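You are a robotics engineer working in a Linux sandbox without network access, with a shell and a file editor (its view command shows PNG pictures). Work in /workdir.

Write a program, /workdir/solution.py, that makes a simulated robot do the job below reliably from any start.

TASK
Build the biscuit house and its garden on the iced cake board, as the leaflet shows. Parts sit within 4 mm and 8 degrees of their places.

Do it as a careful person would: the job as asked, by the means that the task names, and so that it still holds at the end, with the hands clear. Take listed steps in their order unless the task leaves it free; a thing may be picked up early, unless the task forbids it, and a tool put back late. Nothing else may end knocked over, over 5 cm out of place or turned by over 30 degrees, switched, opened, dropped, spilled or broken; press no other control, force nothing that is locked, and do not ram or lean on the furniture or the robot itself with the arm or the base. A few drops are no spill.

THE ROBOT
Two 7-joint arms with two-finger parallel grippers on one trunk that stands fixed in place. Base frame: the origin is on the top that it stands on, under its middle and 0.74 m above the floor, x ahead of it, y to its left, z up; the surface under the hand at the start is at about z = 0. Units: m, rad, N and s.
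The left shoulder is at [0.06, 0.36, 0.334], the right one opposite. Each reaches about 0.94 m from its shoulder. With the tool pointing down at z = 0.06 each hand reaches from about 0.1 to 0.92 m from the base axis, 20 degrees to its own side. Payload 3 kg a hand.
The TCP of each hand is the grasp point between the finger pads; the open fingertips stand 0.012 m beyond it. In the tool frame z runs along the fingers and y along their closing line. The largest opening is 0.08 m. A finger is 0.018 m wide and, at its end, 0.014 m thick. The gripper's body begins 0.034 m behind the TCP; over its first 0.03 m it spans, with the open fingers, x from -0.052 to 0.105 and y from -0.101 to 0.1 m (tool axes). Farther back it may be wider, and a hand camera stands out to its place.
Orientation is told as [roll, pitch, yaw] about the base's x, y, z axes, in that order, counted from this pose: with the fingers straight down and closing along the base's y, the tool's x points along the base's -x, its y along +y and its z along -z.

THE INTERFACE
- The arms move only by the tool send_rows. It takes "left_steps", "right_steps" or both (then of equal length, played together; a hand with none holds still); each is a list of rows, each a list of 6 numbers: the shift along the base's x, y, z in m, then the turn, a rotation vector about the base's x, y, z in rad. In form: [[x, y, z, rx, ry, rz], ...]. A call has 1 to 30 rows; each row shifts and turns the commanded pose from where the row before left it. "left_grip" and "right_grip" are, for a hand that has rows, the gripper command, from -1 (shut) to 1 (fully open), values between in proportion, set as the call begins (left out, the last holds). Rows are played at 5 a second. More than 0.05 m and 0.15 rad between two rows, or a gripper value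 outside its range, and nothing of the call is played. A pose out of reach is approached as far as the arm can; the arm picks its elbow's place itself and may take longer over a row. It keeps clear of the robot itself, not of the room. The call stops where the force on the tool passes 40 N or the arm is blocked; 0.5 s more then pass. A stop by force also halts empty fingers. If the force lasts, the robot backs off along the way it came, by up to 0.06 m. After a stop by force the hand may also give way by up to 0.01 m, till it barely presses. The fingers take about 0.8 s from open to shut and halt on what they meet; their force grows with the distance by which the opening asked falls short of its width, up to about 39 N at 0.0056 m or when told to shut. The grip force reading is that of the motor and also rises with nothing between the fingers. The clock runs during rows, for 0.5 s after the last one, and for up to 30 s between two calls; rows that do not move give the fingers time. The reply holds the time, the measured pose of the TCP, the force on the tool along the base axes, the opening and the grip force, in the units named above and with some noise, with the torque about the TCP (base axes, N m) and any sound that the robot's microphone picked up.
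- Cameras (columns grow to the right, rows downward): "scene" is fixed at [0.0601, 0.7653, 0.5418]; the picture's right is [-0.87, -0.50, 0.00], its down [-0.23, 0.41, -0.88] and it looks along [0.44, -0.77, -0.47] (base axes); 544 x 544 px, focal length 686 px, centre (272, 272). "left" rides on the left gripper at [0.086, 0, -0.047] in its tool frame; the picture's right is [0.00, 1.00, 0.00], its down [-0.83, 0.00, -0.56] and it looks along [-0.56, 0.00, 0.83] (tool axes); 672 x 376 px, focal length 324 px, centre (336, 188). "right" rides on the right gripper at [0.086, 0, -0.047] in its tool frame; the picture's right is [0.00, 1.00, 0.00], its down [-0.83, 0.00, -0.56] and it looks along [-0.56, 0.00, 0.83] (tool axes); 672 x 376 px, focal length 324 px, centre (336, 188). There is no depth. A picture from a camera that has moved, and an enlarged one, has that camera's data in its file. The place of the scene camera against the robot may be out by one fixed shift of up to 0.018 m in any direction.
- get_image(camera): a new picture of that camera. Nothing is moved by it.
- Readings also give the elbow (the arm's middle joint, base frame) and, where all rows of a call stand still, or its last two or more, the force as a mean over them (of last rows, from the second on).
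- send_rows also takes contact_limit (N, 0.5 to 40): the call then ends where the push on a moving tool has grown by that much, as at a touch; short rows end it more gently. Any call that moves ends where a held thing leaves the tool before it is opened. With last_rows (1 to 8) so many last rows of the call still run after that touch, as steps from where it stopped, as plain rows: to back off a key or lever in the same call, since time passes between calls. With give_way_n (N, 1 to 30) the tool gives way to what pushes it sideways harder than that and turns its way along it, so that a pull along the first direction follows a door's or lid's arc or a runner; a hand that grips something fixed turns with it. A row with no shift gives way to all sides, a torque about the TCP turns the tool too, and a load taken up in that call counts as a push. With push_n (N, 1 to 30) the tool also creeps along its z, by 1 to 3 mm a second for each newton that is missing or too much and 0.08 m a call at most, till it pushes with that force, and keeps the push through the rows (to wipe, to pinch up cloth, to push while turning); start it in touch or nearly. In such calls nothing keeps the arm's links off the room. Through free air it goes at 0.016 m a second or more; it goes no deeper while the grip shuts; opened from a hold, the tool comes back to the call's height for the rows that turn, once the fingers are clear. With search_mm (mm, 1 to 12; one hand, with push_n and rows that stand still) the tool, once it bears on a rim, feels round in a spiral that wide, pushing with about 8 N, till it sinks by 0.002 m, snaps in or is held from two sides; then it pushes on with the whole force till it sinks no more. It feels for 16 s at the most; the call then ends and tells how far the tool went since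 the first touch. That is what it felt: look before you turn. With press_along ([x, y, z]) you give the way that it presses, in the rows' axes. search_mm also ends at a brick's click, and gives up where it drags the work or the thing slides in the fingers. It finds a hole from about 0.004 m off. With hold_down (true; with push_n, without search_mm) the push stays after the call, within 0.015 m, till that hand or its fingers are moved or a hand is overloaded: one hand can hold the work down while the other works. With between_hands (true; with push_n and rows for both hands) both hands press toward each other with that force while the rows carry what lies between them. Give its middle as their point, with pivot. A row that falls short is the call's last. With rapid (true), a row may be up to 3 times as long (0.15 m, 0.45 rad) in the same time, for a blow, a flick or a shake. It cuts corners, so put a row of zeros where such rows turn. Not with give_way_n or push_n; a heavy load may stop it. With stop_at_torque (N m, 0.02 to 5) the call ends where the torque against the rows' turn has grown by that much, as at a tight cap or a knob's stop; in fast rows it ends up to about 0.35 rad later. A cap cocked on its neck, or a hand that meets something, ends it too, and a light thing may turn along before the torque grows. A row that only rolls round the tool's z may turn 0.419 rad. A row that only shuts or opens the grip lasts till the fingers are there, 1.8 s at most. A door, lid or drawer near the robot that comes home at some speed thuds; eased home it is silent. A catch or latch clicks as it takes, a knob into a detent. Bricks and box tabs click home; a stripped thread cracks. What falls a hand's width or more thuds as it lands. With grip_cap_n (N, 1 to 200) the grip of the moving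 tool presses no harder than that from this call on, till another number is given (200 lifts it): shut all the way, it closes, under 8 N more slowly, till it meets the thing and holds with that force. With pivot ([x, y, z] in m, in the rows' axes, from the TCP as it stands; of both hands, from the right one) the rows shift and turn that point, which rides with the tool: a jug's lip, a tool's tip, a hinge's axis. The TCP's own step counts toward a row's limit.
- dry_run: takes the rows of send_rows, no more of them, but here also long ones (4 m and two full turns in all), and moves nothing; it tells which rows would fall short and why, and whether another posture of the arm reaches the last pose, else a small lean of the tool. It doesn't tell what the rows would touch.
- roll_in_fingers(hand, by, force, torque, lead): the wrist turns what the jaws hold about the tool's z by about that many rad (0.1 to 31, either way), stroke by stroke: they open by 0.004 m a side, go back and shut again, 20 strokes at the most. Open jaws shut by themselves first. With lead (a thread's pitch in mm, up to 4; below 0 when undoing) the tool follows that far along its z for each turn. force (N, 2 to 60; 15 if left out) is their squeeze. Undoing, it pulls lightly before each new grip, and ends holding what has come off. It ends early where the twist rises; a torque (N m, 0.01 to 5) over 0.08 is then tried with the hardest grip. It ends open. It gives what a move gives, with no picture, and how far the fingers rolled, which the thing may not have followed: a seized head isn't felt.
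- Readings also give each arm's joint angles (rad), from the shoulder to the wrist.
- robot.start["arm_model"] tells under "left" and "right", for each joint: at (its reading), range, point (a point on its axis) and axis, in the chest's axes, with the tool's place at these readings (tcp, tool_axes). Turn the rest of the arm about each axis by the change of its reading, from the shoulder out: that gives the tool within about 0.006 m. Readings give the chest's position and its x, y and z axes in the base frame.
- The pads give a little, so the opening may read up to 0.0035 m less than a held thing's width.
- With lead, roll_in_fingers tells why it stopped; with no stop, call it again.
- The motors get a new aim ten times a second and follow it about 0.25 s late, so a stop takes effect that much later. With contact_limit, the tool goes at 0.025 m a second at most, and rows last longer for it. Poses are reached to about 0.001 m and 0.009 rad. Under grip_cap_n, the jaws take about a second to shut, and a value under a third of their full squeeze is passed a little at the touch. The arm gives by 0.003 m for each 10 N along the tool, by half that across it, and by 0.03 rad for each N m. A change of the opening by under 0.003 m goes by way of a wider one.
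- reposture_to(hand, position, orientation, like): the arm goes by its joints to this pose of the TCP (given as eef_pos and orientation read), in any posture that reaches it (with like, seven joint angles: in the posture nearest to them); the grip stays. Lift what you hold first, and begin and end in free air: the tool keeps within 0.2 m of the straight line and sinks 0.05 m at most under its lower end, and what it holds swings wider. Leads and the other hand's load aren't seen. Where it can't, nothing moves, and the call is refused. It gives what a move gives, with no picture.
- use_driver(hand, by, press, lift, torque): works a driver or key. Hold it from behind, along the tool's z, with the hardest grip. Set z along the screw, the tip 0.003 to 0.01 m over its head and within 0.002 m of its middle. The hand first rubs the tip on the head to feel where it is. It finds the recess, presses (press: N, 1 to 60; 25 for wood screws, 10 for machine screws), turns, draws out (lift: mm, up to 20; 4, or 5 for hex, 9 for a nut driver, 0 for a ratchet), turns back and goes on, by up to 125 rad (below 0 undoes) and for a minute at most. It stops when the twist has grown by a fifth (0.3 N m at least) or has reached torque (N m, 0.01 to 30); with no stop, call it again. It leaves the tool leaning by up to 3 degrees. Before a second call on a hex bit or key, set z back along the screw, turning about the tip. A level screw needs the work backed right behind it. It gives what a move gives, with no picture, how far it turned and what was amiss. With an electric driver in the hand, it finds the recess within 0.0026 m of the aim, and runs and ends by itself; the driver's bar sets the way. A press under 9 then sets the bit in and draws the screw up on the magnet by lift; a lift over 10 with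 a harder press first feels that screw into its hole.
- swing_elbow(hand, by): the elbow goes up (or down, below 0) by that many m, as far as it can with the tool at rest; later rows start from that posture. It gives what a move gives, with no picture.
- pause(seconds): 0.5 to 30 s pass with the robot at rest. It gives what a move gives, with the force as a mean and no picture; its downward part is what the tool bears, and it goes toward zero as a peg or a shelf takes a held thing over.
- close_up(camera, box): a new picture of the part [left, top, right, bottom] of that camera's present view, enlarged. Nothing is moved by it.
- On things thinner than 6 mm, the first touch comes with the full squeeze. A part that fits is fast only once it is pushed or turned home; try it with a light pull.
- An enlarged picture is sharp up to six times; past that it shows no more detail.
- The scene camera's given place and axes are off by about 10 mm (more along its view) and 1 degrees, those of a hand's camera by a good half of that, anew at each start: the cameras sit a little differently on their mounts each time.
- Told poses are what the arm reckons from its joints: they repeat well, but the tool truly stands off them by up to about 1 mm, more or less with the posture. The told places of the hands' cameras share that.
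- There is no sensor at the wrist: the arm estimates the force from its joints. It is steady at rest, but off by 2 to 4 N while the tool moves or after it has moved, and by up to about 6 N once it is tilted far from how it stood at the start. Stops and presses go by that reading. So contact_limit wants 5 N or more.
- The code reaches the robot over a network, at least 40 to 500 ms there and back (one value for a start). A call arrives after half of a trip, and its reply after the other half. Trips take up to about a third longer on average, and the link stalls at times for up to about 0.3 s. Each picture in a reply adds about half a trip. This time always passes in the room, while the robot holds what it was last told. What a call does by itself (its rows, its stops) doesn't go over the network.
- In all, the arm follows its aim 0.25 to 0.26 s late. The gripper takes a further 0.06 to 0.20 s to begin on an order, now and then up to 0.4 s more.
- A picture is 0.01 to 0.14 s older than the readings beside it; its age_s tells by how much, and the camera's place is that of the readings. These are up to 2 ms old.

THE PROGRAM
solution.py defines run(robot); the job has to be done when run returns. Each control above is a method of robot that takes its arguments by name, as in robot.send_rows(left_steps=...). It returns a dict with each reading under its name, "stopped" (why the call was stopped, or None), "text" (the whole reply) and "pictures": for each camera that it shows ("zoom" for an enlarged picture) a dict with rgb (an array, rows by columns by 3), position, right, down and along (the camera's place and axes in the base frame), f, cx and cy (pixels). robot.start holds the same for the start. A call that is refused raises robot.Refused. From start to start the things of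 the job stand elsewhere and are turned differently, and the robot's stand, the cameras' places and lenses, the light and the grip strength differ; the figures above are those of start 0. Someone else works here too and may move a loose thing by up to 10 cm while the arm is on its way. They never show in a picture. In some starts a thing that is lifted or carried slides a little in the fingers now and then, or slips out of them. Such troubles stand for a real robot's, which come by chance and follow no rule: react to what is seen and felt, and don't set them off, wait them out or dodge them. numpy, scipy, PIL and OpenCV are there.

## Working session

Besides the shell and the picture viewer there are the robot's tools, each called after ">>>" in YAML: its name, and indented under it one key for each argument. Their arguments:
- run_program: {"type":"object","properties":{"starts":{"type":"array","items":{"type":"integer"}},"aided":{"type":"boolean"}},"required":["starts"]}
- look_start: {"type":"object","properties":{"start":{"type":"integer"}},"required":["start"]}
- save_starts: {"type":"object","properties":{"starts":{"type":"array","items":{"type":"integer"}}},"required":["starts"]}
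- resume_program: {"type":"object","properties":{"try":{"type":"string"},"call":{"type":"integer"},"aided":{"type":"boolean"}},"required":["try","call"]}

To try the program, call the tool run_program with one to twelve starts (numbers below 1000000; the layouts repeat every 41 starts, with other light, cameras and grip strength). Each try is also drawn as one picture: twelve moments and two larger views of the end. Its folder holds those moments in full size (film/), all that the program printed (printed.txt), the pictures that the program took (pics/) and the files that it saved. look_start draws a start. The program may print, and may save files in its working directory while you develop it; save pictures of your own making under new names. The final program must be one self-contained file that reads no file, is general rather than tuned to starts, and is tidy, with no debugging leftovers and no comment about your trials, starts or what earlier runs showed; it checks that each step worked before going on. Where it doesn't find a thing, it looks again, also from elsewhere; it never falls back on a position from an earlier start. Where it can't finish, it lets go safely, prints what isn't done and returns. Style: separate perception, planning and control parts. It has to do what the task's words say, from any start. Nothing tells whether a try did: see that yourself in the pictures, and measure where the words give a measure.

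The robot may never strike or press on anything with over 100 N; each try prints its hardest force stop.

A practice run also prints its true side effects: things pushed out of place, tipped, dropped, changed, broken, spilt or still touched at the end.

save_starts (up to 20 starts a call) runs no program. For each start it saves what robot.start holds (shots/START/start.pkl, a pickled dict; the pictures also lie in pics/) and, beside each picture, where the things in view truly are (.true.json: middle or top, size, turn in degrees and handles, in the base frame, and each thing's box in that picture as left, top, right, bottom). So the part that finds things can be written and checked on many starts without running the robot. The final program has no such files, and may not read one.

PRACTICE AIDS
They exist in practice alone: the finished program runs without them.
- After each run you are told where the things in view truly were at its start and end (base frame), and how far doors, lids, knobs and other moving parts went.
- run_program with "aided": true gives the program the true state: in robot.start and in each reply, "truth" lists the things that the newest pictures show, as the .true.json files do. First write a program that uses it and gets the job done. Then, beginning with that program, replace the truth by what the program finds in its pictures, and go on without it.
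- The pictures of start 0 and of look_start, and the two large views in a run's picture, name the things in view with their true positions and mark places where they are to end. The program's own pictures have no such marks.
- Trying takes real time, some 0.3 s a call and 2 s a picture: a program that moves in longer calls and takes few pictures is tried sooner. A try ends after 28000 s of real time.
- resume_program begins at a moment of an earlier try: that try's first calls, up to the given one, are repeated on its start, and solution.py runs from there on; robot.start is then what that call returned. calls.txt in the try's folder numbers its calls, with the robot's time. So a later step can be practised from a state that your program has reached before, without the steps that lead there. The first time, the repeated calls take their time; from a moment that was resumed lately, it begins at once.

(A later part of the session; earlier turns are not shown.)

```bash
cd /workdir && cat src/00_head.py src/10_kit.py
```

```text
"""Builds the biscuit house and its garden on the iced cake board, in the leaflet's order.

The file has five parts: shapes, known sizes (the kit, the room and the robot), perception (where
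things are), planning (how to take, carry and set them down) and control (moving and checking).
Poses are 4 x 4 matrices; lengths are in metres unless a name or a comment says mm.
"""
import heapq
import itertools
import time
from collections import Counter
from dataclasses import dataclass, field, replace
from functools import cached_property, lru_cache, partial

import cv2
import numpy as np
from scipy.linalg import block_diag
from scipy.ndimage import gaussian_filter1d, grey_closing, maximum_filter1d, minimum_filter1d
from scipy.optimize import least_squares
from scipy.spatial import cKDTree
from scipy.spatial.transform import Rotation

MM = 0.001
DEGREE = np.pi / 180
HANDS = ("left", "right")
OTHER = {"left": "right", "right": "left"}
X, Y, Z = np.eye(3)
RANDOM = np.random.default_rng(0)


class Setback(Exception):
    """A step did not work; the caller looks again and tries anew. lost is a part that went missing in it."""

    def __init__(self, why, lost=None):
        super().__init__(why)
        self.lost = lost


# ======================================================================================
# Shapes
# ======================================================================================

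GRAIN = 3 * MM  # spacing of the points that stand for a surface


def turn(rotvec):
    return Rotation.from_rotvec(rotvec).as_matrix()


def turn_vector(matrix):
    return Rotation.from_matrix(matrix).as_rotvec()


def pose(place=(0, 0, 0), axes=np.eye(3)):
    result = np.eye(4)
    result[:3, :3], result[:3, 3] = axes, place
    return result


def spot(x, y, z=0, yaw=0):
    """A pose from mm and degrees."""
    return pose(np.array([x, y, z]) * MM, turn(Z * yaw * DEGREE))


def inverse(frame):
    return pose(-frame[:3, :3].T @ frame[:3, 3], frame[:3, :3].T)


def apply(frame, points):
    return points @ frame[:3, :3].T + frame[:3, 3]


def about(point, rotvec):
    """The motion that turns space about a point."""
    axes = turn(rotvec)
    return pose(point - axes @ point, axes)


def shifted(frame, by):
    return pose(by) @ frame


def difference(start, end):
    """The shift and the rotation vector that lead from one pose to another."""
    return np.r_[end[:3, 3] - start[:3, 3], turn_vector(end[:3, :3] @ start[:3, :3].T)]


def length(vectors):
    return np.sqrt(np.einsum("...i,...i", vectors, vectors))


def unit(vectors):
    return vectors / np.maximum(length(vectors), 1e-12)[..., None]


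def angle(first, second):
    return np.arccos(np.clip(unit(first) @ unit(second), -1, 1))


def balls(points, radius):
    """Rows of centre and radius."""
    return np.c_[points, np.broadcast_to(radius, len(points))]


def along_lines(starts, ends, spacing):
    """Evenly spread points on line segments, and the segments' directions at them."""
    counts = np.maximum(1, np.round(length(ends - starts) / spacing)).astype(int)
    line = np.repeat(np.arange(len(counts)), counts)
    share = (np.arange(len(line)) - (np.cumsum(counts) - counts)[line] + 0.5) / counts[line]
    return starts[line] + share[:, None] * (ends - starts)[line], unit(ends - starts)[line]


class Solid:
    """A closed mesh; its faces run anticlockwise as seen from outside."""

    def __init__(self, vertices, faces):
        self.vertices, self.faces = vertices, [np.array(face) for face in faces]
        areas = np.array([np.cross(vertices[f], vertices[np.roll(f, -1)]).sum(0) / 2 for f in self.faces])
        rims = np.array([length(vertices[f] - vertices[np.roll(f, -1)]).sum() for f in self.faces])
        self.normals, self.broad = unit(areas), length(areas) / rims > 5 * MM
        self.anchors = vertices[[face[0] for face in faces]]
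        owner = {(a, b): k for k, face in enumerate(self.faces) for a, b in zip(face, np.roll(face, -1))}
        self.edges = np.array([(a, b, k, owner[b, a]) for (a, b), k in owner.items()])
        self.middle = (vertices.max(0) + vertices.min(0)) / 2
        self.half = np.ptp(vertices, axis=0) / 2

    @cached_property
    def skin(self):
        """Points all over the surface."""
        a, b = self.edges[self.edges[:, 0] < self.edges[:, 1], :2].T
        points = [self.vertices, along_lines(self.vertices[a], self.vertices[b], GRAIN)[0]]
        for face, normal in zip(self.faces, self.normals):
            corners = self.vertices[face]
            first = unit(corners[1] - corners[0])
            axes = np.array([first, np.cross(normal, first)])
            flat = ((corners - corners[0]) @ axes.T / GRAIN).astype(np.float32)
            grid = itertools.product(*(np.arange(low, high).tolist() for low, high in zip(flat.min(0), flat.max(0))))
            inner = [point for point in grid if cv2.pointPolygonTest(flat, point, True) > 0.3]
            points.append(corners[0] + np.reshape(inner, (-1, 2)) @ axes * GRAIN)
        return np.vstack(points)

    def outline(self, eye):
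        """Points on the silhouette as seen from eye, and the direction out of it at each.

        The edges of a broad face that is seen at a glancing angle are left out, since its colour pales.
        """
        facing = ((eye - self.anchors) * self.normals).sum(1) > 0
        plain = facing & ~(self.broad & (self.normals @ unit(eye - self.middle) < 0.25))
        starts, ends = self.vertices[self.edges[plain[self.edges[:, 2]] & ~facing[self.edges[:, 3]], :2].T]
        shortening = length(np.cross(unit(ends - starts), unit(eye - starts)))
        points, tangents = along_lines(starts, ends, 1.5 * MM / (shortening + 0.01))
        outward = unit(np.cross(tangents, eye - points))
        axes = np.linalg.svd((self.middle - eye)[None])[2]

        def seen(places):
            local = (places - eye) @ axes.T
            return np.clip(local[:, 1:] / local[:, :1], -4, 4)

        low, span = seen(self.vertices).min(0), np.ptp(seen(self.vertices), axis=0)
        corners, beside = (np.int32(10.5 + 280 * (seen(p) - low) / span) for p in (self.vertices, points + MM * outward))
        shadow = np.zeros((301, 301), np.uint8)
        for face in itertools.compress(self.faces, facing):
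            cv2.fillPoly(shadow, [corners[face]], 1)
        clear = shadow[tuple(beside.clip(0, 300).T[::-1])] == 0
        return points[clear], outward[clear]


def prism(outline, thickness):
    """An anticlockwise outline in the x-z plane (mm), drawn out along y."""
    n = len(outline)
    vertices = np.vstack([np.insert(np.array(outline, float), 1, side * thickness / 2, 1) for side in (-1, 1)])
    rim = [[k, k + n, (k + 1) % n + n, (k + 1) % n] for k in range(n)]
    return Solid(vertices * MM, [list(range(n)), list(range(2 * n - 1, n - 1, -1))] + rim)


def plate(right_half, thickness=6):
    """A prism that is the same on both sides of x = 0, from its right half read upwards."""
    return prism(right_half + [(-x, z) for x, z in right_half[::-1] if x], thickness)


def lathe(profile, sides):
    """A profile of (radius, height) pairs in mm, turned about z."""
    angles = np.arange(sides) * 2 * np.pi / sides
    vertices = np.array([(r * np.cos(a), r * np.sin(a), z) for r, z in profile for a in angles])
    index = np.arange(len(vertices)).reshape(-1, sides)
    bands = [[low[k - 1], low[k], high[k], high[k - 1]] for low, high in zip(index, index[1:]) for k in range(sides)]
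    return Solid(vertices * MM, [index[0, ::-1], index[-1]] + bands)


class Boxes:
    """Boxes along the axes of one frame, each given by its x, y and z limits in mm."""

    def __init__(self, limits, frame=np.eye(4)):
        self.limits = np.sort(np.array(limits, float), axis=2) * MM
        self.middle, self.half = self.limits.mean(2), np.ptp(self.limits, axis=2) / 2
        self.frame = frame

    def distance(self, points):
        """From each point to the nearest box, negative inside."""
        local = self.frame[:3, :3].T @ (points.reshape(-1, 3) - self.frame[:3, 3]).T
        out = np.array([np.abs(local[k] - self.middle[:, k, None]) - self.half[:, k, None] for k in range(3)])
        gaps = np.sqrt((np.maximum(out, 0) ** 2).sum(0)) + np.minimum(out.max(0), 0)
        return gaps.min(0).reshape(points.shape[:-1])

    def corners(self):
        signs = np.array(list(itertools.product((-1, 1), repeat=3)))
        return apply(self.frame, (self.middle + self.half * signs[:, None]).reshape(-1, 3))

    def skin(self, spacing=GRAIN):
        """Points all over the boxes' faces."""
        points = []
        for middle, half in zip(self.middle, self.half):
            grid = np.stack(np.meshgrid(*(np.linspace(-1, 1, 2 + int(2 * h / spacing)) for h in half)), -1)
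            points.append(middle + half * grid[np.abs(grid).max(-1) == 1])
        return apply(self.frame, np.vstack(points))


# ======================================================================================
# Known sizes: the kit and the leaflet
# ======================================================================================

HALF_TURNS = (spot(0, 0), spot(0, 0, yaw=180))


@dataclass
class Pinch:
    """Where the pads may meet a part (mm), the line they close along, and how poor a choice it is."""
    point: tuple
    cost: float = 0
    closing: np.ndarray = field(default_factory=Y.copy)
    width: float = 6
    shallow: tuple = (0,)  # how far the pads' middles may stay short of the point


@dataclass(eq=False)
class Kind:
    """A sort of part. Its origin is the middle of its foot, x runs along it and z up."""
    name: str
    colour: str
    solid: Solid
    sinks: float = 0  # mm that it goes down between its neighbours
    pinches: list = ()
    twins: tuple = HALF_TURNS  # the motions that leave it looking the same
    rests: tuple = ((0, 0), (90, 0))  # turns about x and y, in degrees, in which it comes to rest
    squeeze: float = 15
    trim: Solid = None  # a white piece on it
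    is_plate: bool = True
    is_round: bool = False

    @cached_property
    def coats(self):
        """The piece of each colour."""
        return {self.colour: self.solid, **({"white": self.trim} if self.trim else {})}

    @cached_property
    def skin(self):
        return np.vstack([solid.skin for solid in self.coats.values()])

    @cached_property
    def radius(self):
        return length(self.skin - self.solid.middle).max()

    @cached_property
    def probes(self):
        """A few points spread evenly over the coloured surface."""
        skin = self.solid.skin
        chosen, gap = [], length(skin - self.solid.middle) + 1
        for _ in range(64):
            chosen.append(skin[gap.argmax()])
            gap = np.minimum(gap, length(skin - chosen[-1]))
        return np.array(chosen)

    def middle(self, frame):
        return apply(frame, self.solid.middle)

    def like(self, frame, model):
        """The same pose, described so that its axes come nearest to those of model."""
        if self.is_round:
            swing = frame[:3, :3].T @ model[:3, :3]
            return frame @ pose(axes=turn(Z * np.arctan2(swing[1, 0] - swing[0, 1], swing[0, 0] + swing[1, 1])))
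        return max((frame @ twin for twin in self.twins), key=lambda same: (same[:3, :3] * model[:3, :3]).sum())

    def offset(self, frame, goal):
        """How far the part's middle is from that in the goal pose, and by what angle it is turned."""
        return length(self.middle(frame) - self.middle(goal)), length(difference(self.like(frame, goal), goal)[3:])


WALL = Kind("wall", "biscuit",
            plate([(62, 0), (62, 58), (50, 58), (48, 56), (48, 28.5), (40, 28.5), (40, 56), (38, 58)]), 11,
            [Pinch((0, 0, 46)), Pinch((25, 0, 46), 1), Pinch((55, 0, 46), 2.5)])
GABLE = Kind("gable", "biscuit",
             plate([(34, 0), (36, 2), (36, 29.5), (44, 29.5), (44, 2), (46, 0), (54, 0), (54, 40), (66, 56.2),
                    (61.4, 60), (55.7, 53.3), (0, 100)]), 58,
             [Pinch((0, 0, 81)), Pinch((22, 0, 66), 1), Pinch((48, 0, 47), 2.5)])
ROOF = Kind("roof", "chocolate", plate([(67, 0), (67, 70)]), 12,
            [Pinch((0, 0, 58)), Pinch((63, 0, 45), 1, shallow=(0, 2)), Pinch((63, 0, 35), 1, shallow=(0, 2))],
            twins=HALF_TURNS + tuple(twin @ about(35 * MM * Z, np.pi * Y) for twin in HALF_TURNS))
DOOR = Kind("door", "red", plate([(15, 0), (15, 30), (13.9, 35.7), (10.6, 40.6), (5.7, 43.9), (0, 45)]), 11,
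            [Pinch((0, 0, 24), 0, X, 30, (0, 3)), Pinch((0, 0, 33))])
SHORT_TREE = Kind("short tree half", "green",
                  plate([(28, 0), (16.2, 24), (23, 24), (11.3, 48), (6, 48), (4, 46), (4, 23.5)]), 11,
                  [Pinch((0, 0, 28)), Pinch((0, 0, 37), 0.1, shallow=(0, 4))])
TALL_TREE = Kind("tall tree half", "green",
                 plate([(4, 24.5), (4, 2), (6, 0), (28, 0), (16.2, 24), (23, 24), (11, 48), (16, 48), (0, 75)]), 48,
                 [Pinch((0, 0, 60), shallow=(0, 3, 5))])
FENCE = Kind("fence", "biscuit", plate([(35, 0), (35, 26.4), (28, 34), (21, 26.4), (14, 34), (7, 26.4), (0, 34)]), 11,
             [Pinch((0, 0, 24), shallow=(0, 3)), Pinch((26, 0, 25), 0.7, shallow=(0, 3))])
CHIMNEY = Kind("chimney", "red", plate([(0, 14.2), (17, 0), (17, 38)], 20), 16,
               [Pinch((0, 0, 38), 0, X, 38, (0, 5)), Pinch((0, 0, 38), 0, Y, 24, (0, 5)),
                Pinch((0, 0, 22), 1, X, 34, (0, 5, 9)), Pinch((0, 0, 25), 1, Y, 20, (0, 5, 10)),
                Pinch((12, 0, 21), 2, Z, 42, (0, 5))],
               rests=((0, 0), (90, 0), (0, 90), (180, 0)), squeeze=12, trim=plate([(19, 38), (19, 42)], 24),
               is_plate=False)
ORANGE, PURPLE, YELLOW = (
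    Kind(colour + " gumdrop", colour, lathe([(9.5, 0), (8.6, 9), (7, 15), (4, 19)], 24), 6,
         [Pinch((0, 0, 9), width=18, shallow=(3, 5, 7))], twins=tuple(spot(0, 0, yaw=yaw) for yaw in range(0, 360, 15)),
         rests=((0, 0), (96, 0), (122, 0), (180, 0)), squeeze=5, is_plate=False, is_round=True)
    for colour in ("orange", "purple", "yellow"))

HOUSE = spot(35, 60)
PITCH = 40 * DEGREE
EAVE = HOUSE @ spot(0, 0, 100) @ pose(axes=turn(X * (np.pi / 2 - PITCH))) @ spot(0, 3, -72.3)
TREES = ((68, -65), (-5, -115))

# The leaflet's steps: which kind goes where, from the middle of the board's top.
LEAFLET = [
    [(WALL, HOUSE @ spot(0, y)) for y in (-40, 40)],
    [(GABLE, HOUSE @ spot(x, 0, yaw=90)) for x in (44, -44)],
    [(DOOR, HOUSE @ spot(-64, 0, yaw=90))],
    [(ROOF, HOUSE @ twin @ inverse(HOUSE) @ EAVE) for twin in HALF_TURNS],
    [(CHIMNEY, HOUSE @ spot(0, 0, 93.6, 90))],
    [(SHORT_TREE, spot(x, y, yaw=90)) for x, y in TREES],
    [(TALL_TREE, spot(x, y)) for x, y in TREES],
    [(FENCE, spot(-98, y, yaw=90)) for y in (115, 5)],
    [(ORANGE, spot(-85, -130)), (PURPLE, spot(-85, -78)), (YELLOW, spot(-35, -40))],
]
PLACES = [place for step in LEAFLET for place in step]
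RAILS = {WALL: [(-32, 32)], DOOR: [(-11, 11)], FENCE: [(-31, 31)], SHORT_TREE: [(-26, -9), (9, 26)]}


def piped_icing():
    """Points on the rails, end stops and rings that are piped on the board."""
    stop = lathe([(5, 0), (4.6, 6), (2, 11)], 10).skin
    ring = lathe([(16, 2), (15, 4), (13.5, 4.6), (12, 4), (11, 2)], 32).vertices
    bead = [(8.7 + 5 * np.cos(a), 5 + 5 * np.sin(a)) for a in np.arange(12) * np.pi / 6]
    points = []
    for kind, frame in PLACES:
        if kind.is_round:
            points.append(apply(frame, ring))
        for side in (-1, 1) if kind in RAILS else ():
            points.append(apply(frame, stop + side * (kind.solid.half[0] + 6 * MM) * X))
            rail = [(x, side * y, z) for low, high in RAILS[kind]
                    for x in np.linspace(low, high, (high - low) // 3 + 1) for y, z in bead]
            points.append(apply(frame, np.array(rail) * MM))
    return np.vstack(points)


class Marks:
    """The brown strips on the board that show where the biscuits stand."""
    middle = np.zeros(3)

    def __init__(self):
        corners = np.array([(-1, -1, 0), (1, -1, 0), (1, 1, 0), (-1, 1, 0)])
        feet = [(frame, np.abs(kind.solid.vertices[kind.solid.vertices[:, 2] == 0]).max(0))
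                for kind, frame in PLACES if kind.is_plate and kind is not ROOF]
        self.strips = np.array([apply(frame, corners * half) for frame, half in feet])
        points, tangents = along_lines(self.strips.reshape(-1, 3), np.roll(self.strips, -1, 1).reshape(-1, 3), 2 * MM)
        beside = points + 2 * MM * np.cross(tangents, Z)
        crossed = np.any([(np.abs(apply(inverse(frame), beside)) < half + MM).all(1) for frame, half in feet], 0)
        plain = ~crossed & (cKDTree(ICING).query(points)[0] > 5 * MM)
        self.points, self.tangents = points[plain], tangents[plain]
        self.vertices = self.strips.reshape(-1, 3)

    def outline(self, eye):
        return self.points, unit(np.cross(self.tangents, eye - self.points))


ICING = piped_icing()
MARKS = Marks()
BOARD = Kind("board", "mark", MARKS)
BOARD_HEIGHT = 22.6 * MM
SHEET = np.array([(-116, -156, 0), (116, -156, 0), (116, 156, 0), (-116, 156, 0)]) * MM  # the corners of its white top

# The slots of the tray that carries the board, each made for one kind, and points on their rails.
SLOTS = [(kind, spot(x, y, -12.6, 90)) for kind, xs, ys in (
    (WALL, (-115, -69), (290,)), (ROOF, (-23, 23), (290,)), (GABLE, (69, 115), (290,)), (DOOR, (-50,), (-235,)),
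    (FENCE, (5,), (-235, -340)), (SHORT_TREE, (60,), (-235, -340)), (TALL_TREE, (115,), (-235, -340)))
    for x in xs for y in ys]
SLOT_RAILS = np.vstack([Boxes([(np.array([-1, 1]) * (kind.solid.half[0] / MM - 7), (side * 4, side * 8), (0, 10))
                               for side in (-1, 1)], frame).skin() for kind, frame in SLOTS])

# The board, the tray and the table under it, and the zones round them to keep out of (mm, as in LEAFLET).
SUPPORTS = [((-120, 120), (-160, 160), (-30, 0)),
            ((-141, 141), (-401, 401), (-30, -12.6)),
            ((-1000, 1000), (-1500, 1500), (-500, -22.6))]
RIMS = np.vstack([along_lines(corners, np.roll(corners, 1, 0), GRAIN)[0] for (x0, x1), (y0, y1), (_, z) in SUPPORTS[:2]
                  for corners in [np.array([(x0, y0, z), (x1, y0, z), (x1, y1, z), (x0, y1, z)]) * MM]])
FURNITURE = [((-1000, 1000), (-900, -655), (-30, 1500)),  # wall
             ((330, 900), (-700, -25), (-30, 305)),  # cabinet
             ((355, 900), (-700, -25), (300, 1500)),  # what stands on it and hangs over it
             ((-1000, 1000), (-700, -290), (860, 1500)),  # high shelves
             ((12, 335), (-700, -435), (330, 510)),  # low shelf and what lies on it
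             ((45, 305), (-700, -470), (308, 340)),  # its brackets
             ((45, 305), (-700, -635), (215, 340)),
             ((135, 310), (415, 600), (-30, 45))]  # towel
LEAFLET_STAND = spot(168, 190, -22) @ pose(axes=turn(Y * 27 * DEGREE))
LEAFLET_ZONE = [((0, 60), (-218, 218), (0, 305))]
WORK_AREA = [((-330, 330), (-640, 520), (-25, 150))]
```

```bash
cd /workdir && sed -n 75,200p src/20_robot.py; sed -n 1,330p src/30_see.py
```

```text
            (0, 0.07, 0.062), (0, 0, 0.058))]
        rows += [(5, apply(self.tool_at_zero, -back * Z), 0.056) for back in (0.245, 0.19)]
        return np.array([row[0] for row in rows]), np.array([(*row[1], row[2]) for row in rows])

    def stand_distance(self, points):
        """How far points are from the trunk and from the foot of either arm."""
        out = length(np.abs(points[..., :2] - self.points[0, :2] * (1, 0)) - np.abs(self.points[0, :2] * (0, 1)))
        beyond = np.stack([out, points[..., 2]], -1) - DRUM
        return np.minimum(length(np.maximum(beyond, 0)) + np.minimum(beyond.max(-1), 0), TRUNK.distance(points))

    def motions(self, postures):
        """For each posture and joint, how the link behind that joint has moved from the model's posture."""
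        change = (np.atleast_2d(postures) - self.zero)[..., None, None]
        result = np.zeros(change.shape[:2] + (4, 4))
        result[..., :3, :3] = np.eye(3) + np.sin(change) * self.cross + (1 - np.cos(change)) * (self.cross @ self.cross)
        result[..., :3, 3] = self.points - (result[..., :3, :3] @ self.points[..., None])[..., 0]
        result[..., 3, 3] = 1
        for joint in range(1, 7):
            result[:, joint] = result[:, joint - 1] @ result[:, joint]
        return result

    def tool(self, posture):
        return self.motions(posture)[0, 6] @ self.tool_at_zero

    def error(self, posture):
        """The motion from where the arm reckons its tool to where it truly is."""
        return self.tool(posture + self.offsets) @ inverse(self.tool(posture))

    def joints(self, moved):
        """The joints' axes, and a point on each, after the motions."""
        turned = moved[..., :3, :3]
        return (turned @ self.axes[..., None])[..., 0], (turned @ self.points[..., None])[..., 0] + moved[..., :3, 3]

    def balls(self, postures, on_tool):
        """The balls of the links, and then those that ride on the tool, in each posture."""
        bulk = np.vstack([self.bulk, balls(apply(self.tool_at_zero, on_tool[:, :3]), on_tool[:, 3])])
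        moved = self.motions(postures)[:, np.r_[self.links, np.full(len(on_tool), 6)]]
        result = (moved @ balls(bulk[:, :3], 1)[..., None])[..., 0]
        result[..., 3] = bulk[:, 3]
        return result

    def approach(self, postures, target, rounds=8, ease=0.0, margin=0.05):
        """Bend each posture as little as can be till its tool is at target; also tells which got there."""
        for count in range(rounds + 1):
            moved = self.motions(postures)
            tools = moved[:, 6] @ self.tool_at_zero
            miss = np.c_[target[:3, 3] - tools[:, :3, 3],
                         0.3 * turn_vector(target[:3, :3] @ tools[:, :3, :3].transpose(0, 2, 1))]
            if count == rounds:
                return postures, length(miss) < MM
            axes, points = self.joints(moved)
            rates = np.concatenate([np.cross(axes, tools[:, None, :3, 3] - points), 0.3 * axes], 2)
            pull = -ease * self._strain(postures)[1] * (count < rounds - 4)
            miss -= (pull[:, None] @ rates)[:, 0]
            damped = rates.transpose(0, 2, 1) @ rates + 1e-4 * np.eye(6)
            step = pull + (rates @ np.linalg.solve(damped, miss[..., None]))[..., 0]
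            step /= np.maximum(1, np.abs(step).max(1, keepdims=True) / (0.5 if ease else 0.15))
            postures = np.clip(postures + step, self.range[0] + margin, self.range[1] - margin)

    def _strain(self, postures):
        """How awkward each posture is, and the gradient of that."""
        weights = np.array([0.1, 0.1, 0.3, 0.1, 0.2, 0.1, 0.03])
        over = postures - np.clip(postures, self.range[0] + 0.35, self.range[1] - 0.35)
        off = postures - EASY_POSTURE
        return (weights * off ** 2 + 4 * over ** 2).sum(-1), 2 * weights * off + 8 * over

    def strain(self, postures):
        return self._strain(postures)[0] + sum(2 * np.exp(-2 * length(postures - one) ** 2) for one in self.refused)

    def postures(self, target):
        """Postures that put the tool at target, the easiest first."""
        seeds = EASY_POSTURE + RANDOM.normal(size=(24, 7)) * [0.8, 0.5, 0.8, 0.3, 0.9, 0.6, 1.6]
        found, good = self.approach(np.clip(seeds, *self.range), target, 26, ease=0.2, margin=0.08)
        return found[good][np.argsort(self.strain(found[good]))]

    def variants(self, posture, target):
        """Postures round a given one that keep the tool at target."""
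        found, good = self.approach(posture + RANDOM.normal(size=(20, 7)) * 0.4, target, 14, margin=0.08)
        return found[good]


# ======================================================================================
# Perception
# ======================================================================================

# For each colour, the hue (degrees) and the saturation at which it begins, is full, fades and ends.
TINTS = {
    "biscuit": ((17, 21, 31, 35), (0.42, 0.54, 1, 2)),
    "chocolate": ((-8, 2, 21, 25), (0.2, 0.3, 0.72, 0.85)),
    "red": ((-20, -10, 9, 14), (0.48, 0.6, 1, 2)),
    "green": ((80, 100, 150, 165), (0.18, 0.3, 1, 2)),
    "yellow": ((36, 41, 56, 64), (0.58, 0.7, 1, 2)),
    "orange": ((10, 15, 28, 33), (0.66, 0.78, 1, 2)),
    "purple": ((-115, -100, -60, -40), (0.22, 0.36, 1, 2)),
    "mark": ((0, 10, 34, 44), (0.12, 0.24, 1, 2)),
}
PIPING = 2 * MM  # the width of the white lines on the biscuits
HALO = 2  # and by how many pixels they look wider
WHITE = 170  # the level to which the board's icing is brought in each camera


@dataclass(eq=False)
class Part:
    kind: Kind
    pose: np.ndarray

    @property
    def middle(self):
        return self.kind.middle(self.pose)

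    @property
    def points(self):
        return apply(self.pose, self.kind.probes)

    @property
    def skin(self):
        return apply(self.pose, self.kind.skin)

    @property
    def stands(self):
        """Whether it is a plate on its foot."""
        return self.kind.is_plate and angle(self.pose[:3, 2], Z) < 30 * DEGREE

    def is_at(self, frame, within):
        return np.less(self.kind.offset(self.pose, frame), within).all()


@dataclass(eq=False)
class Lens:
    """What is learnt about an arm's camera: how it truly sits on its mount, and its colour cast."""
    arm: Arm
    mount: np.ndarray = field(default_factory=lambda: np.eye(4))
    gains: np.ndarray = field(default_factory=lambda: np.ones(3))


class World:
    """What is known of the board, the parts and the room."""

    def __init__(self, board):
        self.board = board
        self.parts = []
        self.tried = []  # tool poses in which the fingers have reached for a part; another try is to differ
        self.steps = [[Part(kind, board @ frame) for kind, frame in step] for step in LEAFLET]
        self.places = [place for step in self.steps for place in step]
        self.slots = [Part(kind, board @ frame) for kind, frame in SLOTS]
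        self.fixtures = apply(board, np.vstack([ICING, SLOT_RAILS]))
        self.sheet = apply(board, SHEET)
        self.supports = Boxes(SUPPORTS, board)
        self.furniture = [Boxes(FURNITURE, board), Boxes(LEAFLET_ZONE, board @ LEAFLET_STAND)]
        self.area = Boxes(WORK_AREA, board)

    def slide_board(self, motion, but):
        """Move what is on the board, but for one part, as the board has slid on its tray."""
        for part in self.places + self.parts:
            if part is not but and self.floor(part.middle) == self.board[2, 3]:
                part.pose = motion @ part.pose
        self.sheet, self.fixtures[:len(ICING)] = apply(motion, self.sheet), apply(motion, self.fixtures[:len(ICING)])

    def cloud(self, *without):
        """Points on all the small things."""
        return np.vstack([self.fixtures] + [part.skin for part in self.parts if part not in without])

    def room(self, points):
        """How far points are from the furniture."""
        return np.min([boxes.distance(points) for boxes in self.furniture], 0)

    def floor(self, points):
        """The height of the board, the tray or the table under points."""
        flat = apply(inverse(self.board), points)[..., None, :2]
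        over = (np.abs(flat - self.supports.middle[:, :2]) <= self.supports.half[:, :2]).all(-1)
        tops = self.supports.limits[:, 2, 1]
        return self.board[2, 3] + np.where(over, tops, tops.min()).max(-1)

    def missing(self):
        """A kind for each part whose place is not known."""
        return list((Counter(kind for kind, _ in PLACES) - Counter(part.kind for part in self.parts)).elements())


class View:
    """One picture of a hand camera. robot_balls stand for what the robot itself hides in it."""

    def __init__(self, picture, lens, posture, robot_balls):
        axes = np.column_stack([picture["right"], picture["down"], picture["along"]])
        self.told = pose(picture["position"], turn(turn_vector(axes)))
        self.focal, self.centre = picture["f"], np.array([picture["cx"], picture["cy"]]) - 0.5
        self.rgb = cv2.GaussianBlur(np.asarray(picture["rgb"], np.float32), (0, 0), 0.7)
        self.size = np.array(self.rgb.shape[1::-1])
        self.lens, self.posture, self.robot_balls = lens, posture, robot_balls
        self.tints = {}
        self.place()

    def place(self):
        """Reckon where the camera truly was, by what is known of it and its arm now."""
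        self.frame = self.lens.arm.error(self.posture) @ self.told @ self.lens.mount
        self.eye = self.frame[:3, 3]

    def project(self, points):
        """The pixels of points, and the size of a pixel at each."""
        local = apply(inverse(self.frame), points)
        scale = np.maximum(local[..., 2], MM) / self.focal
        return local[..., :2] / scale[..., None] + self.centre, scale

    def rays(self, pixels):
        return balls((pixels - self.centre) / self.focal, 1) @ self.frame[:3, :3].T

    def read(self, image, points):
        """The values of an image at a two-dimensional array of points; 0 outside it."""
        pixels = np.clip(self.project(points)[0], -9, 9999).astype(np.float32)
        return cv2.remap(image, pixels, None, cv2.INTER_LINEAR)

    def tint(self, colour):
        """How well each pixel has this colour, in per cent."""
        if colour not in self.tints:
            hue, saturation, value = cv2.split(cv2.cvtColor(self.rgb * np.float32(self.lens.gains), cv2.COLOR_RGB2HSV))
            if colour == "white":
                share = np.maximum(np.interp((1 - saturation) * value / WHITE, (0.35, 1), (0, 1)),
                                   np.interp(saturation, (0.15, 0.3), (0.6, 0)))
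            else:
                hues, saturations = TINTS[colour]
                share = (np.interp((hue + 180) % 360 - 180, hues, (0, 1, 1, 0))
                         * np.interp(saturation, saturations, (0, 1, 1, 0)) * np.interp(saturation * value, (4, 9), (0, 1)))
            self.tints[colour] = np.uint8(100 * share)
        return self.tints[colour]

    def shows(self, points, cloud):
        """Which points are in the picture and not behind the robot or the cloud."""
        pixels = self.project(points)[0]
        inside = ((pixels > 5) & (pixels < self.size - 6)).all(1)
        if inside.any():
            inside[inside] = ~hidden(self.eye, points[inside], np.vstack([self.robot_balls, balls(cloud, 0.7 * GRAIN)]))
        return inside

    def covered(self, blockers):
        """The pixels on which balls appear."""
        pixels, scale = self.project(blockers[:, :3])
        radii = blockers[:, 3] / scale
        near = (scale * self.focal > blockers[:, 3]) & (np.abs(pixels - self.size / 2) < self.size / 2 + radii[:, None]).all(1)
        mask = np.zeros(self.rgb.shape[:2], np.uint8)
        circles = np.round(np.c_[pixels, radii][near]).astype(int)
        small = circles[:, 2] <= 4
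        for u, v, r in circles[~small].tolist():
            cv2.circle(mask, (u, v), r, 1, -1)
        circles = circles[small & ((circles[:, :2] >= 0) & (circles[:, :2] < self.size)).all(1)]
        for r in np.unique(circles[:, 2]):
            dots = np.zeros_like(mask)
            dots[tuple(circles[circles[:, 2] == r, 1::-1].T)] = 1
            mask |= cv2.dilate(dots, cv2.getStructuringElement(cv2.MORPH_ELLIPSE, (2 * r + 1,) * 2))
        return mask > 0


def hidden(eye, points, blockers):
    """Which points have one of the balls between them and the eye."""
    rays, others, radii = points - eye, blockers[:, :3] - eye, blockers[:, 3]
    axis, spans = rays.mean(0), length(others)
    near = angle(others, axis) < angle(rays, axis).max() + np.arcsin(np.minimum(1, radii / spans))
    near &= spans < length(rays).max()
    along = unit(rays) @ others[near].T
    passed = along > np.sqrt(np.maximum(spans[near] ** 2 - radii[near] ** 2, 0))
    return (passed & (along < length(rays)[:, None] - MM)).any(1)


# ---- Fitting a known shape to the edges in pictures -----------------------------------

@dataclass
class Fit:
    pose: np.ndarray
    count: int  # the number of points on the visible outline that lie on an edge of the right colour
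    missed: int  # and the number that do not
    roughness: float  # their mean distance from it, from 0 to 1 for those that missed
    doubt: float  # how far a corner may be off

    @property
    def support(self):
        return self.count / max(self.count + self.missed, 1)

    @property
    def good(self):
        return self.support > 0.6 and self.count >= 12

    @property
    def certain(self):
        return self.good and self.roughness < 0.3 and self.doubt < 1.5 * MM


def slack(shifts_mm, turns_degrees, axes=np.eye(3), lever=np.zeros(3)):
    """How far a pose may be off along and about some axes, as a matrix that scales six unit errors.

    The lever leads from the point that the part would turn about to its middle.
    """
    result = np.kron(np.eye(2), axes) * np.r_[np.ones(3) * shifts_mm * MM, np.ones(3) * turns_degrees * DEGREE]
    result[:3] += np.cross(result[3:].T, lever).T
    return result


def trace(view, colour, points, outward, reach):
    """Seek the border of a colour across an outline.

    Gives how far out it lies at each point, whether it was found, and whether it could have been:
    against a background of the same colour it cannot.
    """
    scale = view.project(points)[1]
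    half = int(min(2 * reach / np.median(scale), 160)) + 12
    steps = np.arange(-half, half + 1) / 2
    line = points[:, None] + (scale[:, None] * steps)[..., None] * outward[:, None]
    sideways = (unit(np.cross(outward, points - view.eye)) * scale[:, None])[:, None]
    rgb, tint = (np.mean([view.read(image, line + k * sideways) for k in (-1, 0, 1)], 0)
                 for image in (view.rgb, view.tint(colour)))
    tint = grey_closing(tint / 100, (1, 1 + 2 * int(PIPING / np.median(scale) + HALO)))
    slope = length(gaussian_filter1d(rgb, 1.2, axis=1, order=1))
    within = np.roll(maximum_filter1d(tint, 5, axis=1), 4, 1)
    beyond = np.roll(minimum_filter1d(tint, 5, axis=1), -5, 1)
    contrast = np.clip(within - beyond, 0, 1)
    peak = (slope >= np.roll(slope, 1, 1)) & (slope > np.roll(slope, -1, 1)) & (np.abs(steps) < steps[-1] - 4)
    score = peak * (contrast > 0.3) * (slope > 0.8) * contrast * np.sqrt(slope) / (1 + (steps / steps[-1]) ** 2)
    row, best = np.arange(len(points)), score.argmax(1)
    before, top, after = (slope[row, best + k] for k in (-1, 0, 1))
    offsets = (steps[best] + 0.25 * (before - after) / np.minimum(before - 2 * top + after, -1e-6)) * scale
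    return offsets, score[row, best] > 0, beyond[:, half] < 0.5


def borders(view, kind, frame, reach, cloud):
    """The visible outline of a part: points, outward directions, and what trace finds there."""
    result = [(np.zeros((0, 3)), np.zeros((0, 3)), np.zeros(0), np.zeros(0, bool), np.zeros(0, bool))]
    for colour, solid in kind.coats.items():
        points, outward = solid.outline(apply(inverse(frame), view.eye))
        points, outward = apply(frame, points), outward @ frame[:3, :3].T
        rest = [apply(frame, other.skin) for other in kind.coats.values() if other is not solid]
        seen = view.shows(points, np.vstack([cloud] + rest))
        if seen.any():
            result.append((points[seen], outward[seen]) + trace(view, colour, points[seen], outward[seen], reach))
    return tuple(map(np.concatenate, zip(*result)))


def fit_outline(kind, guess, leeway, views, cloud, reaches=(5, 3, 2, 1.5), start=None):
    """Move a part from its guessed pose, within a leeway made by slack, onto its edges in the views.

    Each view may be shifted a little against the others, and may show the part a little swollen or shrunk.
    """
    stiffness = block_diag(np.linalg.inv(leeway @ leeway.T), np.eye(4 * len(views)) / (0.3 * MM) ** 2)
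    frame = guess if start is None else start
    for reach in np.array(reaches) * MM:
        traced = [borders(view, kind, frame, reach + 0.5 * MM, cloud) for view in views]
        points, outward, offsets, found, telling = map(np.concatenate, zip(*traced))
        middle = kind.middle(frame)
        rates = np.c_[outward, np.cross(points - middle, outward), block_diag(*(balls(one[1], 1) for one in traced))]
        drift = np.r_[middle - kind.middle(guess), difference(guess, frame)[3:], np.zeros(4 * len(views))]
        step = np.zeros(len(drift))
        for width in (2, 1, 0.6, 0.4, 0.3, 0.3):
            weighted = rates.T * found / (1 + ((rates @ step - offsets) / (width * reach)) ** 2) / MM ** 2
            spread = np.linalg.inv(weighted @ rates + stiffness)
            step = spread @ (weighted @ offsets - stiffness @ drift)
        frame = shifted(about(middle, step[3:6]) @ frame, step[:3])
    misses = np.where(found, np.minimum(np.abs(rates @ step - offsets) / reach, 1), 1)
    on_edge = misses < 1
    counted = on_edge | telling
    extremes = kind.solid.vertices * (Z if kind.is_round else 1)
    levers = np.cross((apply(frame, extremes) - middle)[:, None], np.eye(3))
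    corners = np.concatenate([np.broadcast_to(np.eye(3), levers.shape), levers], 2)
    doubt = np.sqrt(np.einsum("nij,jk,nik->n", corners, spread[:6, :6], corners).max())
    return Fit(frame, on_edge.sum(), (telling & ~on_edge).sum(), misses[counted].mean() if counted.any() else 1, doubt)


# ---- The board and the cameras --------------------------------------------------------

def levelled(board):
    return pose((*board[:2, 3], BOARD_HEIGHT), turn(Z * np.arctan2(board[1, 0], board[0, 0])))


def match_board(view, yaws):
    """The board's rough pose, from a likeness of it slid over the picture as laid flat, and how alike they are."""
    cell, half = 2.5 * MM, 84
    ray = view.rays(view.centre[None])[0]
    ahead = view.eye + ray * (BOARD_HEIGHT - view.eye[2]) / ray[2]
    ground = ahead + np.insert(np.mgrid[-200:200, -200:200].transpose(1, 2, 0) * cell, 2, 0, 2)
    valid = view.read(np.float32(~view.covered(view.robot_balls)), ground)
    flat = np.log(view.read(view.rgb.min(2), ground) + 10)

    def detail(image, weight):
        fine, coarse = (cv2.GaussianBlur(image * weight, (0, 0), s) / (cv2.GaussianBlur(weight, (0, 0), s) + 1e-3)
                        for s in (1.2, 8))
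        return np.clip(fine - coarse, -0.4, 0.4) * weight

    flat, matches = detail(flat, np.float32(valid > 0.99)), []
    for yaw in yaws:
        axes = turn(Z * yaw)
        likeness = np.zeros((2 * half + 1,) * 2, np.float32)
        for polygon, shade in [(SHEET, 1)] + [(strip, -0.3) for strip in MARKS.strips]:
            cv2.fillConvexPoly(likeness, np.int32(((polygon @ axes.T)[:, 1::-1] / cell + half) * 16), shade, shift=4)
        scores = cv2.matchTemplate(flat, detail(likeness, np.ones_like(likeness)), cv2.TM_CCORR)
        row, column = np.unravel_index(scores.argmax(), scores.shape)
        matches.append((scores.max(), pose(ground[row + half, column + half], axes)))
    return max(matches, key=lambda match: match[0])[1]


def see_board(view, yaws):
    """Fit the board in one view; also sets the camera's colour gains from its white icing."""
    rough = match_board(view, yaws)
    sheet = apply(rough, np.insert(np.mgrid[-0.1:0.1:20j, -0.14:0.14:20j].reshape(2, -1).T, 2, 0, 1))
    sheet = sheet[view.shows(sheet, np.zeros((0, 3)))]
    if len(sheet) > 50:
        white = np.median(view.read(view.rgb, sheet[None])[0], 0)
        view.lens.gains = WHITE / white
    return fit_outline(BOARD, rough, slack(8, (1, 1, 4)), [view], apply(rough, ICING), (7, 5, 3, 2, 1.2, 1.2))


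def calibrate(sightings):
    """From the board's pose in each of several views, learn the mounts and the joints; gives its true pose."""
    board, lenses, lines = levelled(next(iter(sightings.values()))), list({view.lens: 0 for view in sightings}), []
    for view, seen in sightings.items():
        points, outward, offsets, found, _ = borders(view, BOARD, seen, 1.2 * MM, apply(seen, ICING))
        normals = unit(outward + unit(view.eye - points) * (offsets / length(view.eye - points))[:, None])
```

```bash
cd /workdir && sed -n 330,600p src/30_see.py
```

```text
        normals = unit(outward + unit(view.eye - points) * (offsets / length(view.eye - points))[:, None])
        lines.append((view, apply(inverse(seen), points[found]), normals[found] @ view.frame[:3, :3]))
    # The unknowns and their usual sizes: the board's place and turn; each mount and its joints; each view's own error.
    sizes = np.r_[0.05, 0.05, 0.0002, 0.1, np.tile([0.005] * 3 + [0.01] * 3 + [0.0015] * 7, len(lenses)),
                  np.tile([0.0001] * 3 + [0.0003] * 4, len(lines))]
    start, values = board, np.zeros(len(sizes))
    for width in np.geomspace(20, 0.3, 10) * MM:
        shared, own, gaps = [], [], []
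        for (view, points, normals), error in zip(lines, values[-7 * len(lines):].reshape(-1, 7)):
            points, normals = apply(board, points), normals @ view.frame[:3, :3].T
            axes, pivots = view.lens.arm.joints(view.lens.arm.motions(view.posture)[0])
            by_mount = -np.c_[normals @ view.frame[:3, :3], np.cross(points - view.eye, normals) @ view.frame[:3, :3]]
            by_joints = -(np.cross(axes, points[:, None] - pivots) * normals[:, None]).sum(2)
            shared.append(np.hstack([normals, np.cross(points - board[:3, 3], normals)[:, 2:]]
                                    + [np.c_[by_mount, by_joints] * (lens is view.lens) for lens in lenses]))
            own.append(balls(by_mount, 1))
            gaps.append(((points - view.eye) * normals).sum(1) + own[-1] @ error)
        rates, gaps = np.c_[np.vstack(shared), block_diag(*own)], np.concatenate(gaps)
        weighted = rates.T / (1 + (gaps / width) ** 2) / (0.3 * MM) ** 2
        values -= np.linalg.solve(weighted @ rates + np.diag(sizes ** -2), weighted @ gaps + values / sizes ** 2)
        board = shifted(start @ pose(axes=turn(Z * values[3])), values[:3])
        for lens, learnt in zip(lenses, values[4:-7 * len(lines)].reshape(-1, 13)):
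            lens.mount, lens.arm.offsets = pose(learnt[:3], turn(learnt[3:6])), learnt[6:].copy()
        for view in sightings:
            view.place()
    return board


def recalibrate(views, board):
    """Calibrate with every view that shows some of the marks near where they are expected."""
    fits = {view: fit_outline(BOARD, board, slack(3, 1), [view], apply(board, ICING), (4, 3, 2, 1.2)) for view in views}
    board = calibrate({view: fit.pose for view, fit in fits.items() if fit.support > 0.8 and fit.count > 25})
    for view in views:
        view.place()
    return board


def board_motion(before, after, world):
    """How the board has slid between two views from one place, by the look of its rim; None if it has not."""
    points, tangents = along_lines(world.sheet, np.roll(world.sheet, -1, 0), 4 * MM)
    seen = after.shows(points, world.cloud())
    points, outward, middle = points[seen], np.cross(tangents[seen], Z), world.sheet.mean(0)
    step, reach = 0.2 * MM, 60
    lines = points[:, None] + np.arange(-reach - 20, reach + 40)[:, None] * step * outward[:, None]
    old, new = (gaussian_filter1d(np.log(view.read(view.rgb.min(2), lines) + 10), 2, axis=1, order=1)
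                for view in (before, after))
    shifts = step * np.array([np.correlate(now, then[reach:-reach]).argmax() - reach for then, now in zip(old, new)])
    rates = np.c_[outward[:, :2], np.cross(points - middle, outward)[:, 2]]
    fit = least_squares(lambda values: (rates @ values - shifts) / (0.3 * MM), np.zeros(3), loss="soft_l1")
    motion = shifted(about(middle, fit.x[2] * Z), fit.x * (1, 1, 0))
    agreed = np.mean(np.abs(fit.fun) < 2) > 0.7
    return motion if agreed and length(apply(motion, world.sheet) - world.sheet).max() > MM else None


# ---- Finding parts --------------------------------------------------------------------

class Evidence:
    """Scores poses of a kind by whether they fall on its colour, where nothing known accounts for that."""

    def __init__(self, kind, views, cloud):
        self.kind, self.views, self.fresh, self.gaps, self.excused = kind, views, [], [], []
        self.probes = (kind.probes - kind.solid.middle) * (1 - MM / kind.solid.half)
        for view in views:
            known = view.covered(np.vstack([view.robot_balls, balls(cloud, 0.7 * GRAIN)]))
            fresh = np.uint8((view.tint(kind.colour) > 40) & ~known)
            fresh = cv2.morphologyEx(fresh, cv2.MORPH_OPEN, np.ones((2, 2), np.uint8))
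            piping = np.ones((1 + 2 * round(view.focal / 110),) * 2, np.uint8)
            fresh = cv2.morphologyEx(fresh, cv2.MORPH_CLOSE, piping)
            others = np.max([view.tint(colour) for colour in {*TINTS, *kind.coats} - {"mark"}], 0) > 60
            self.fresh.append(np.argwhere(fresh)[:, ::-1])
            self.gaps.append(np.float16(cv2.distanceTransform(1 - fresh, cv2.DIST_L2, 3).clip(0, 999)))
            self.excused.append(np.float16(np.where(known, 0, np.where(others, -0.3, -1))))

    def score(self, middles, axes, blur):
        """Summed over the views: 1 if all of the part is on fresh colour, down to -1 if blur away from it.

        A plate counts for less where it is seen edge on.
        """
        points = middles[:, None] + self.probes @ axes.transpose(0, 2, 1)
        total = np.zeros(len(middles))
        for view, gaps, excused in zip(self.views, self.gaps, self.excused):
            pixels, scale = view.project(points)
            inside = ((pixels >= 0) & (pixels <= view.size - 1)).all(2)
            column, row = np.int32(pixels[inside] + 0.5).T
            marks = np.zeros(inside.shape)
            marks[inside] = np.maximum(1 - 2 * gaps[row, column] * scale[inside] / blur, excused[row, column])
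            facing = np.abs((unit(middles - view.eye) * axes[..., 1]).sum(1)) if self.kind.is_plate else 1
            total += marks.mean(1) * (0.25 + 0.75 * facing)
        return total

    def climb(self, middles, axes, leeway, allowed=lambda middles, axes: True):
        """Improve many guesses side by side by ever smaller random steps; gives the best pose."""
        for size, blur, keep in zip(np.geomspace(1, 0.1, 20), np.geomspace(14, 3, 20), np.geomspace(32, 4, 20)):
            best = np.argsort(-self.score(middles, axes, blur * MM))[:int(keep)]
            steps = RANDOM.normal(size=(len(best), 14, 6)) * (RANDOM.random((len(best), 14, 6)) < 0.6) @ leeway.T * size
            steps[:, 0] = 0
            middles = (middles[best, None] + steps[..., :3]).reshape(-1, 3)
            axes = turn(steps[..., 3:].reshape(-1, 3)) @ np.repeat(axes[best], 14, 0)
            scores = np.where(allowed(middles, axes), self.score(middles, axes, blur * MM), -99).reshape(-1, 14)
            winners = (np.arange(len(best)) * 14 + scores.argmax(1))[np.argsort(-scores.max(1))]
            middles, axes = middles[winners], axes[winners]
        return pose(middles[0] - axes[0] @ self.kind.solid.middle, axes[0])

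    def guesses(self, world):
        """Middles and axes of random resting poses that each put a point of the part on a fresh pixel.

        Some of them are tilted or raised, as on top of something.
        """
        corners = self.kind.solid.vertices - self.kind.solid.middle
        result = [(np.zeros((0, 3)), np.zeros((0, 3, 3)))]
        for view, pixels in zip(self.views, self.fresh):
            count = min(3500, 3 * len(pixels))
            if count:
                axes = resting_axes(self.kind, RANDOM.integers(len(self.kind.rests), size=count), RANDOM.uniform(0, 360, count))
                odd = RANDOM.normal(size=(count, 4)) * (RANDOM.random((count, 1)) < 0.3)
                axes = axes @ turn(odd[:, :3] * (0.5, 0.3, 0.2))
                rays = view.rays(RANDOM.choice(pixels, count))
                arms = (axes @ RANDOM.choice(self.probes, count)[..., None])[..., 0]
                heights = arms[:, 2] - (axes[:, 2] @ corners.T).min(1) + 0.02 * odd[:, 3] ** 2
                middles = np.tile(world.board[:3, 3], (count, 1))
                for _ in range(2):
                    spans = (world.floor(middles) + heights - view.eye[2]) / np.minimum(rays[:, 2], -0.01)
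                    middles = view.eye + spans[:, None] * rays - arms
                result.append((middles, axes))
        return map(np.concatenate, zip(*result))


def resting_axes(kind, rests, yaws):
    return Rotation.from_euler("xyz", np.c_[np.array(kind.rests)[rests], yaws], degrees=True).as_matrix()


def ways_to_lie(kind, guess):
    """The axes of the resting poses that look much like a guessed pose."""
    if kind.is_round:
        ways = [(rest, yaw) for rest, (tip, _) in enumerate(kind.rests) for yaw in range(0, 360, 60 if tip % 180 else 360)]
        return resting_axes(kind, *np.array(ways).T)
    ups, result = resting_axes(kind, np.arange(len(kind.rests)), np.zeros(len(kind.rests)))[:, 2], []
    for quarter, up in itertools.product(Rotation.create_group("O").as_matrix(), ups):
        axes = guess[:3, :3] @ quarter
        if angle(axes @ up, Z) < 60 * DEGREE:
            level = pose(axes=turn(unit(np.cross(axes @ up, Z)) * angle(axes @ up, Z)) @ axes)
            if all(kind.offset(level, pose(axes=other))[1] > 10 * DEGREE for other in result):
                result.append(level[:3, :3])
    return result


def fit_fallen(kind, guess, views, cloud):
    """Fit a plate that is in about the guessed plane, however it is turned in that."""
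    starts = [guess @ about(kind.probes.mean(0), spin * DEGREE * Y) for spin in range(0, 360, 20)]
    for reaches in ((9, 6, 3), (5, 3, 2, 1.5)):
        fits = [fit_outline(kind, start, slack(5, 15), views, cloud, reaches) for start in starts]
        fits.sort(key=lambda fit: fit.count * (fit.roughness - 1))
        starts = [fit.pose for fit in fits[:4]]
    return fits[0]


def fit_resting(kind, guess, views, world, cloud):
    """Fit a loose part: flat on what is under it, unless a tilted pose is clearly better."""
    if kind.is_plate:
        return fit_fallen(kind, guess, views, cloud)
    middle, corners = kind.middle(guess), kind.solid.vertices - kind.solid.middle
    leeway, fits = slack((5, 5, 0.3), (0.3, 0.3, 40 if kind.is_round else 12)), []
    for axes in ways_to_lie(kind, guess):
        drop = middle[2] + (corners @ axes[2]).min() - world.floor(middle)
        fits.append(fit_outline(kind, pose(middle - axes @ kind.solid.middle - drop * Z, axes), leeway, views, cloud))
    fits.sort(key=lambda fit: fit.roughness)
    tilted = min((fit_outline(kind, start, slack(5, 15), views, cloud, (7, 5, 3, 2, 1.5))
                  for start in [guess] + [fit.pose for fit in fits[:3]]), key=lambda fit: fit.roughness)
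    return tilted if not fits or tilted.roughness < fits[0].roughness - 0.1 else fits[0]


def nearest_views(views, point, count=6):
    """The views that have a point in them, the most detailed first."""
    showing = [view for view in views if view.shows(point[None], np.zeros((0, 3)))[0]]
    return sorted(showing, key=lambda view: view.project(point)[1])[:count]


def search(kind, views, world):
    """Find one more part of a kind anywhere in the views; gives a Fit or None."""
    cloud = world.cloud()
    evidence, solids = Evidence(kind, views, cloud), cKDTree(cloud)

    def allowed(middles, axes):
        points = middles[:, None] + evidence.probes[:12] @ axes.transpose(0, 2, 1)
        above = (points[..., 2] - world.floor(points)).min(1, initial=0) > -3 * MM
        return above & (world.area.distance(middles) < 0) & (world.room(middles) > 5 * MM)

    middles, axes = evidence.guesses(world)
    scores = np.where(allowed(middles, axes), evidence.score(middles, axes, 14 * MM), -99)
    for _ in range(4):
        if scores.max(initial=0) < 0.5:
            break
        near = (length(middles - middles[scores.argmax()]) < kind.radius) & (scores > -99)
        scores[near] = -99
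        guess = evidence.climb(middles[near], axes[near], slack((9, 9, 3), (6, 6, 14)), allowed)
        close = nearest_views(views, kind.middle(guess))
        if len(close) > 1:
            fit = fit_resting(kind, guess, close, world, cloud)
            if fit.good and np.mean(solids.query(apply(fit.pose, kind.probes))[0] < 2.5 * MM) < 0.5:
                return fit
    return None


def leeway_at_rest(part):
    """How a part can be off while it rests: along and leaning if it stands between rails, else on the level."""
    if part.stands:
        return slack((4, 1, 0.5), (4, 0.7, 1.5), part.pose[:3, :3], part.middle - part.pose[:3, 3])
    return slack((4, 4, 1), (2, 2, 6))


def leeway_in_hand(part, tool):
    """How a held part can be off: it slides and turns between the pads."""
    return slack((2, 0.5, 2), (1.2, 3, 1.2), tool[:3, :3], part.middle - apply(tool, PAD))


def track(kind, guess, leeway, views, cloud):
    """Fit a part that should be near a guessed pose, also if it has slid or tipped somewhat."""
    fit = fit_outline(kind, guess, leeway, views, cloud)
    if fit.support > 0.85:
        return fit
    steps = RANDOM.normal(size=(900, 6)) * RANDOM.uniform(1, 4, (900, 1)) @ leeway.T
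    found = Evidence(kind, views, cloud).climb(kind.middle(guess) + steps[:, :3], turn(steps[:, 3:]) @ guess[:3, :3], leeway)
    other = fit_outline(kind, guess, 3 * leeway, views, cloud, start=found)
    return other if other.count * other.support > 1.15 * fit.count * fit.support else fit


def refit(part, views, world):
    """Fit a resting part anew; a loose one may lie some other way than it seemed to."""
    cloud = world.cloud(part)
    if not part.stands and part.middle[2] < world.board[2, 3] + 0.04:
        return fit_resting(part.kind, part.pose, views, world, cloud)
    return track(part.kind, part.pose, leeway_at_rest(part), views, cloud)


def check_slots(views, world):
    """Add to the world the parts that the views show in the tray's slots."""
    expected = World(world.board)
    expected.parts = expected.slots
    for part in expected.parts:
        close = nearest_views(views, part.middle)
        if close and (fit := refit(part, close, expected)).support > 0.45:
            world.parts.append(Part(part.kind, fit.pose))


def take_stock(views, world):
    """Add to the world the missing parts that the views show, the large ones first."""
    for kind in sorted(world.missing(), key=lambda kind: -len(kind.skin)):
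        if fit := search(kind, views, world):
            world.parts.append(Part(kind, fit.pose))


def seems_moved(part, views, world):
    """Whether the views speak against a part's being where it was."""
    close = nearest_views(views, part.middle)
    fit = close and fit_outline(part.kind, part.pose, leeway_at_rest(part), close, world.cloud(part))
    return bool(fit) and (fit.missed >= 12 and not fit.good or not part.is_at(fit.pose, (2.5 * MM, 4 * DEGREE)))
```

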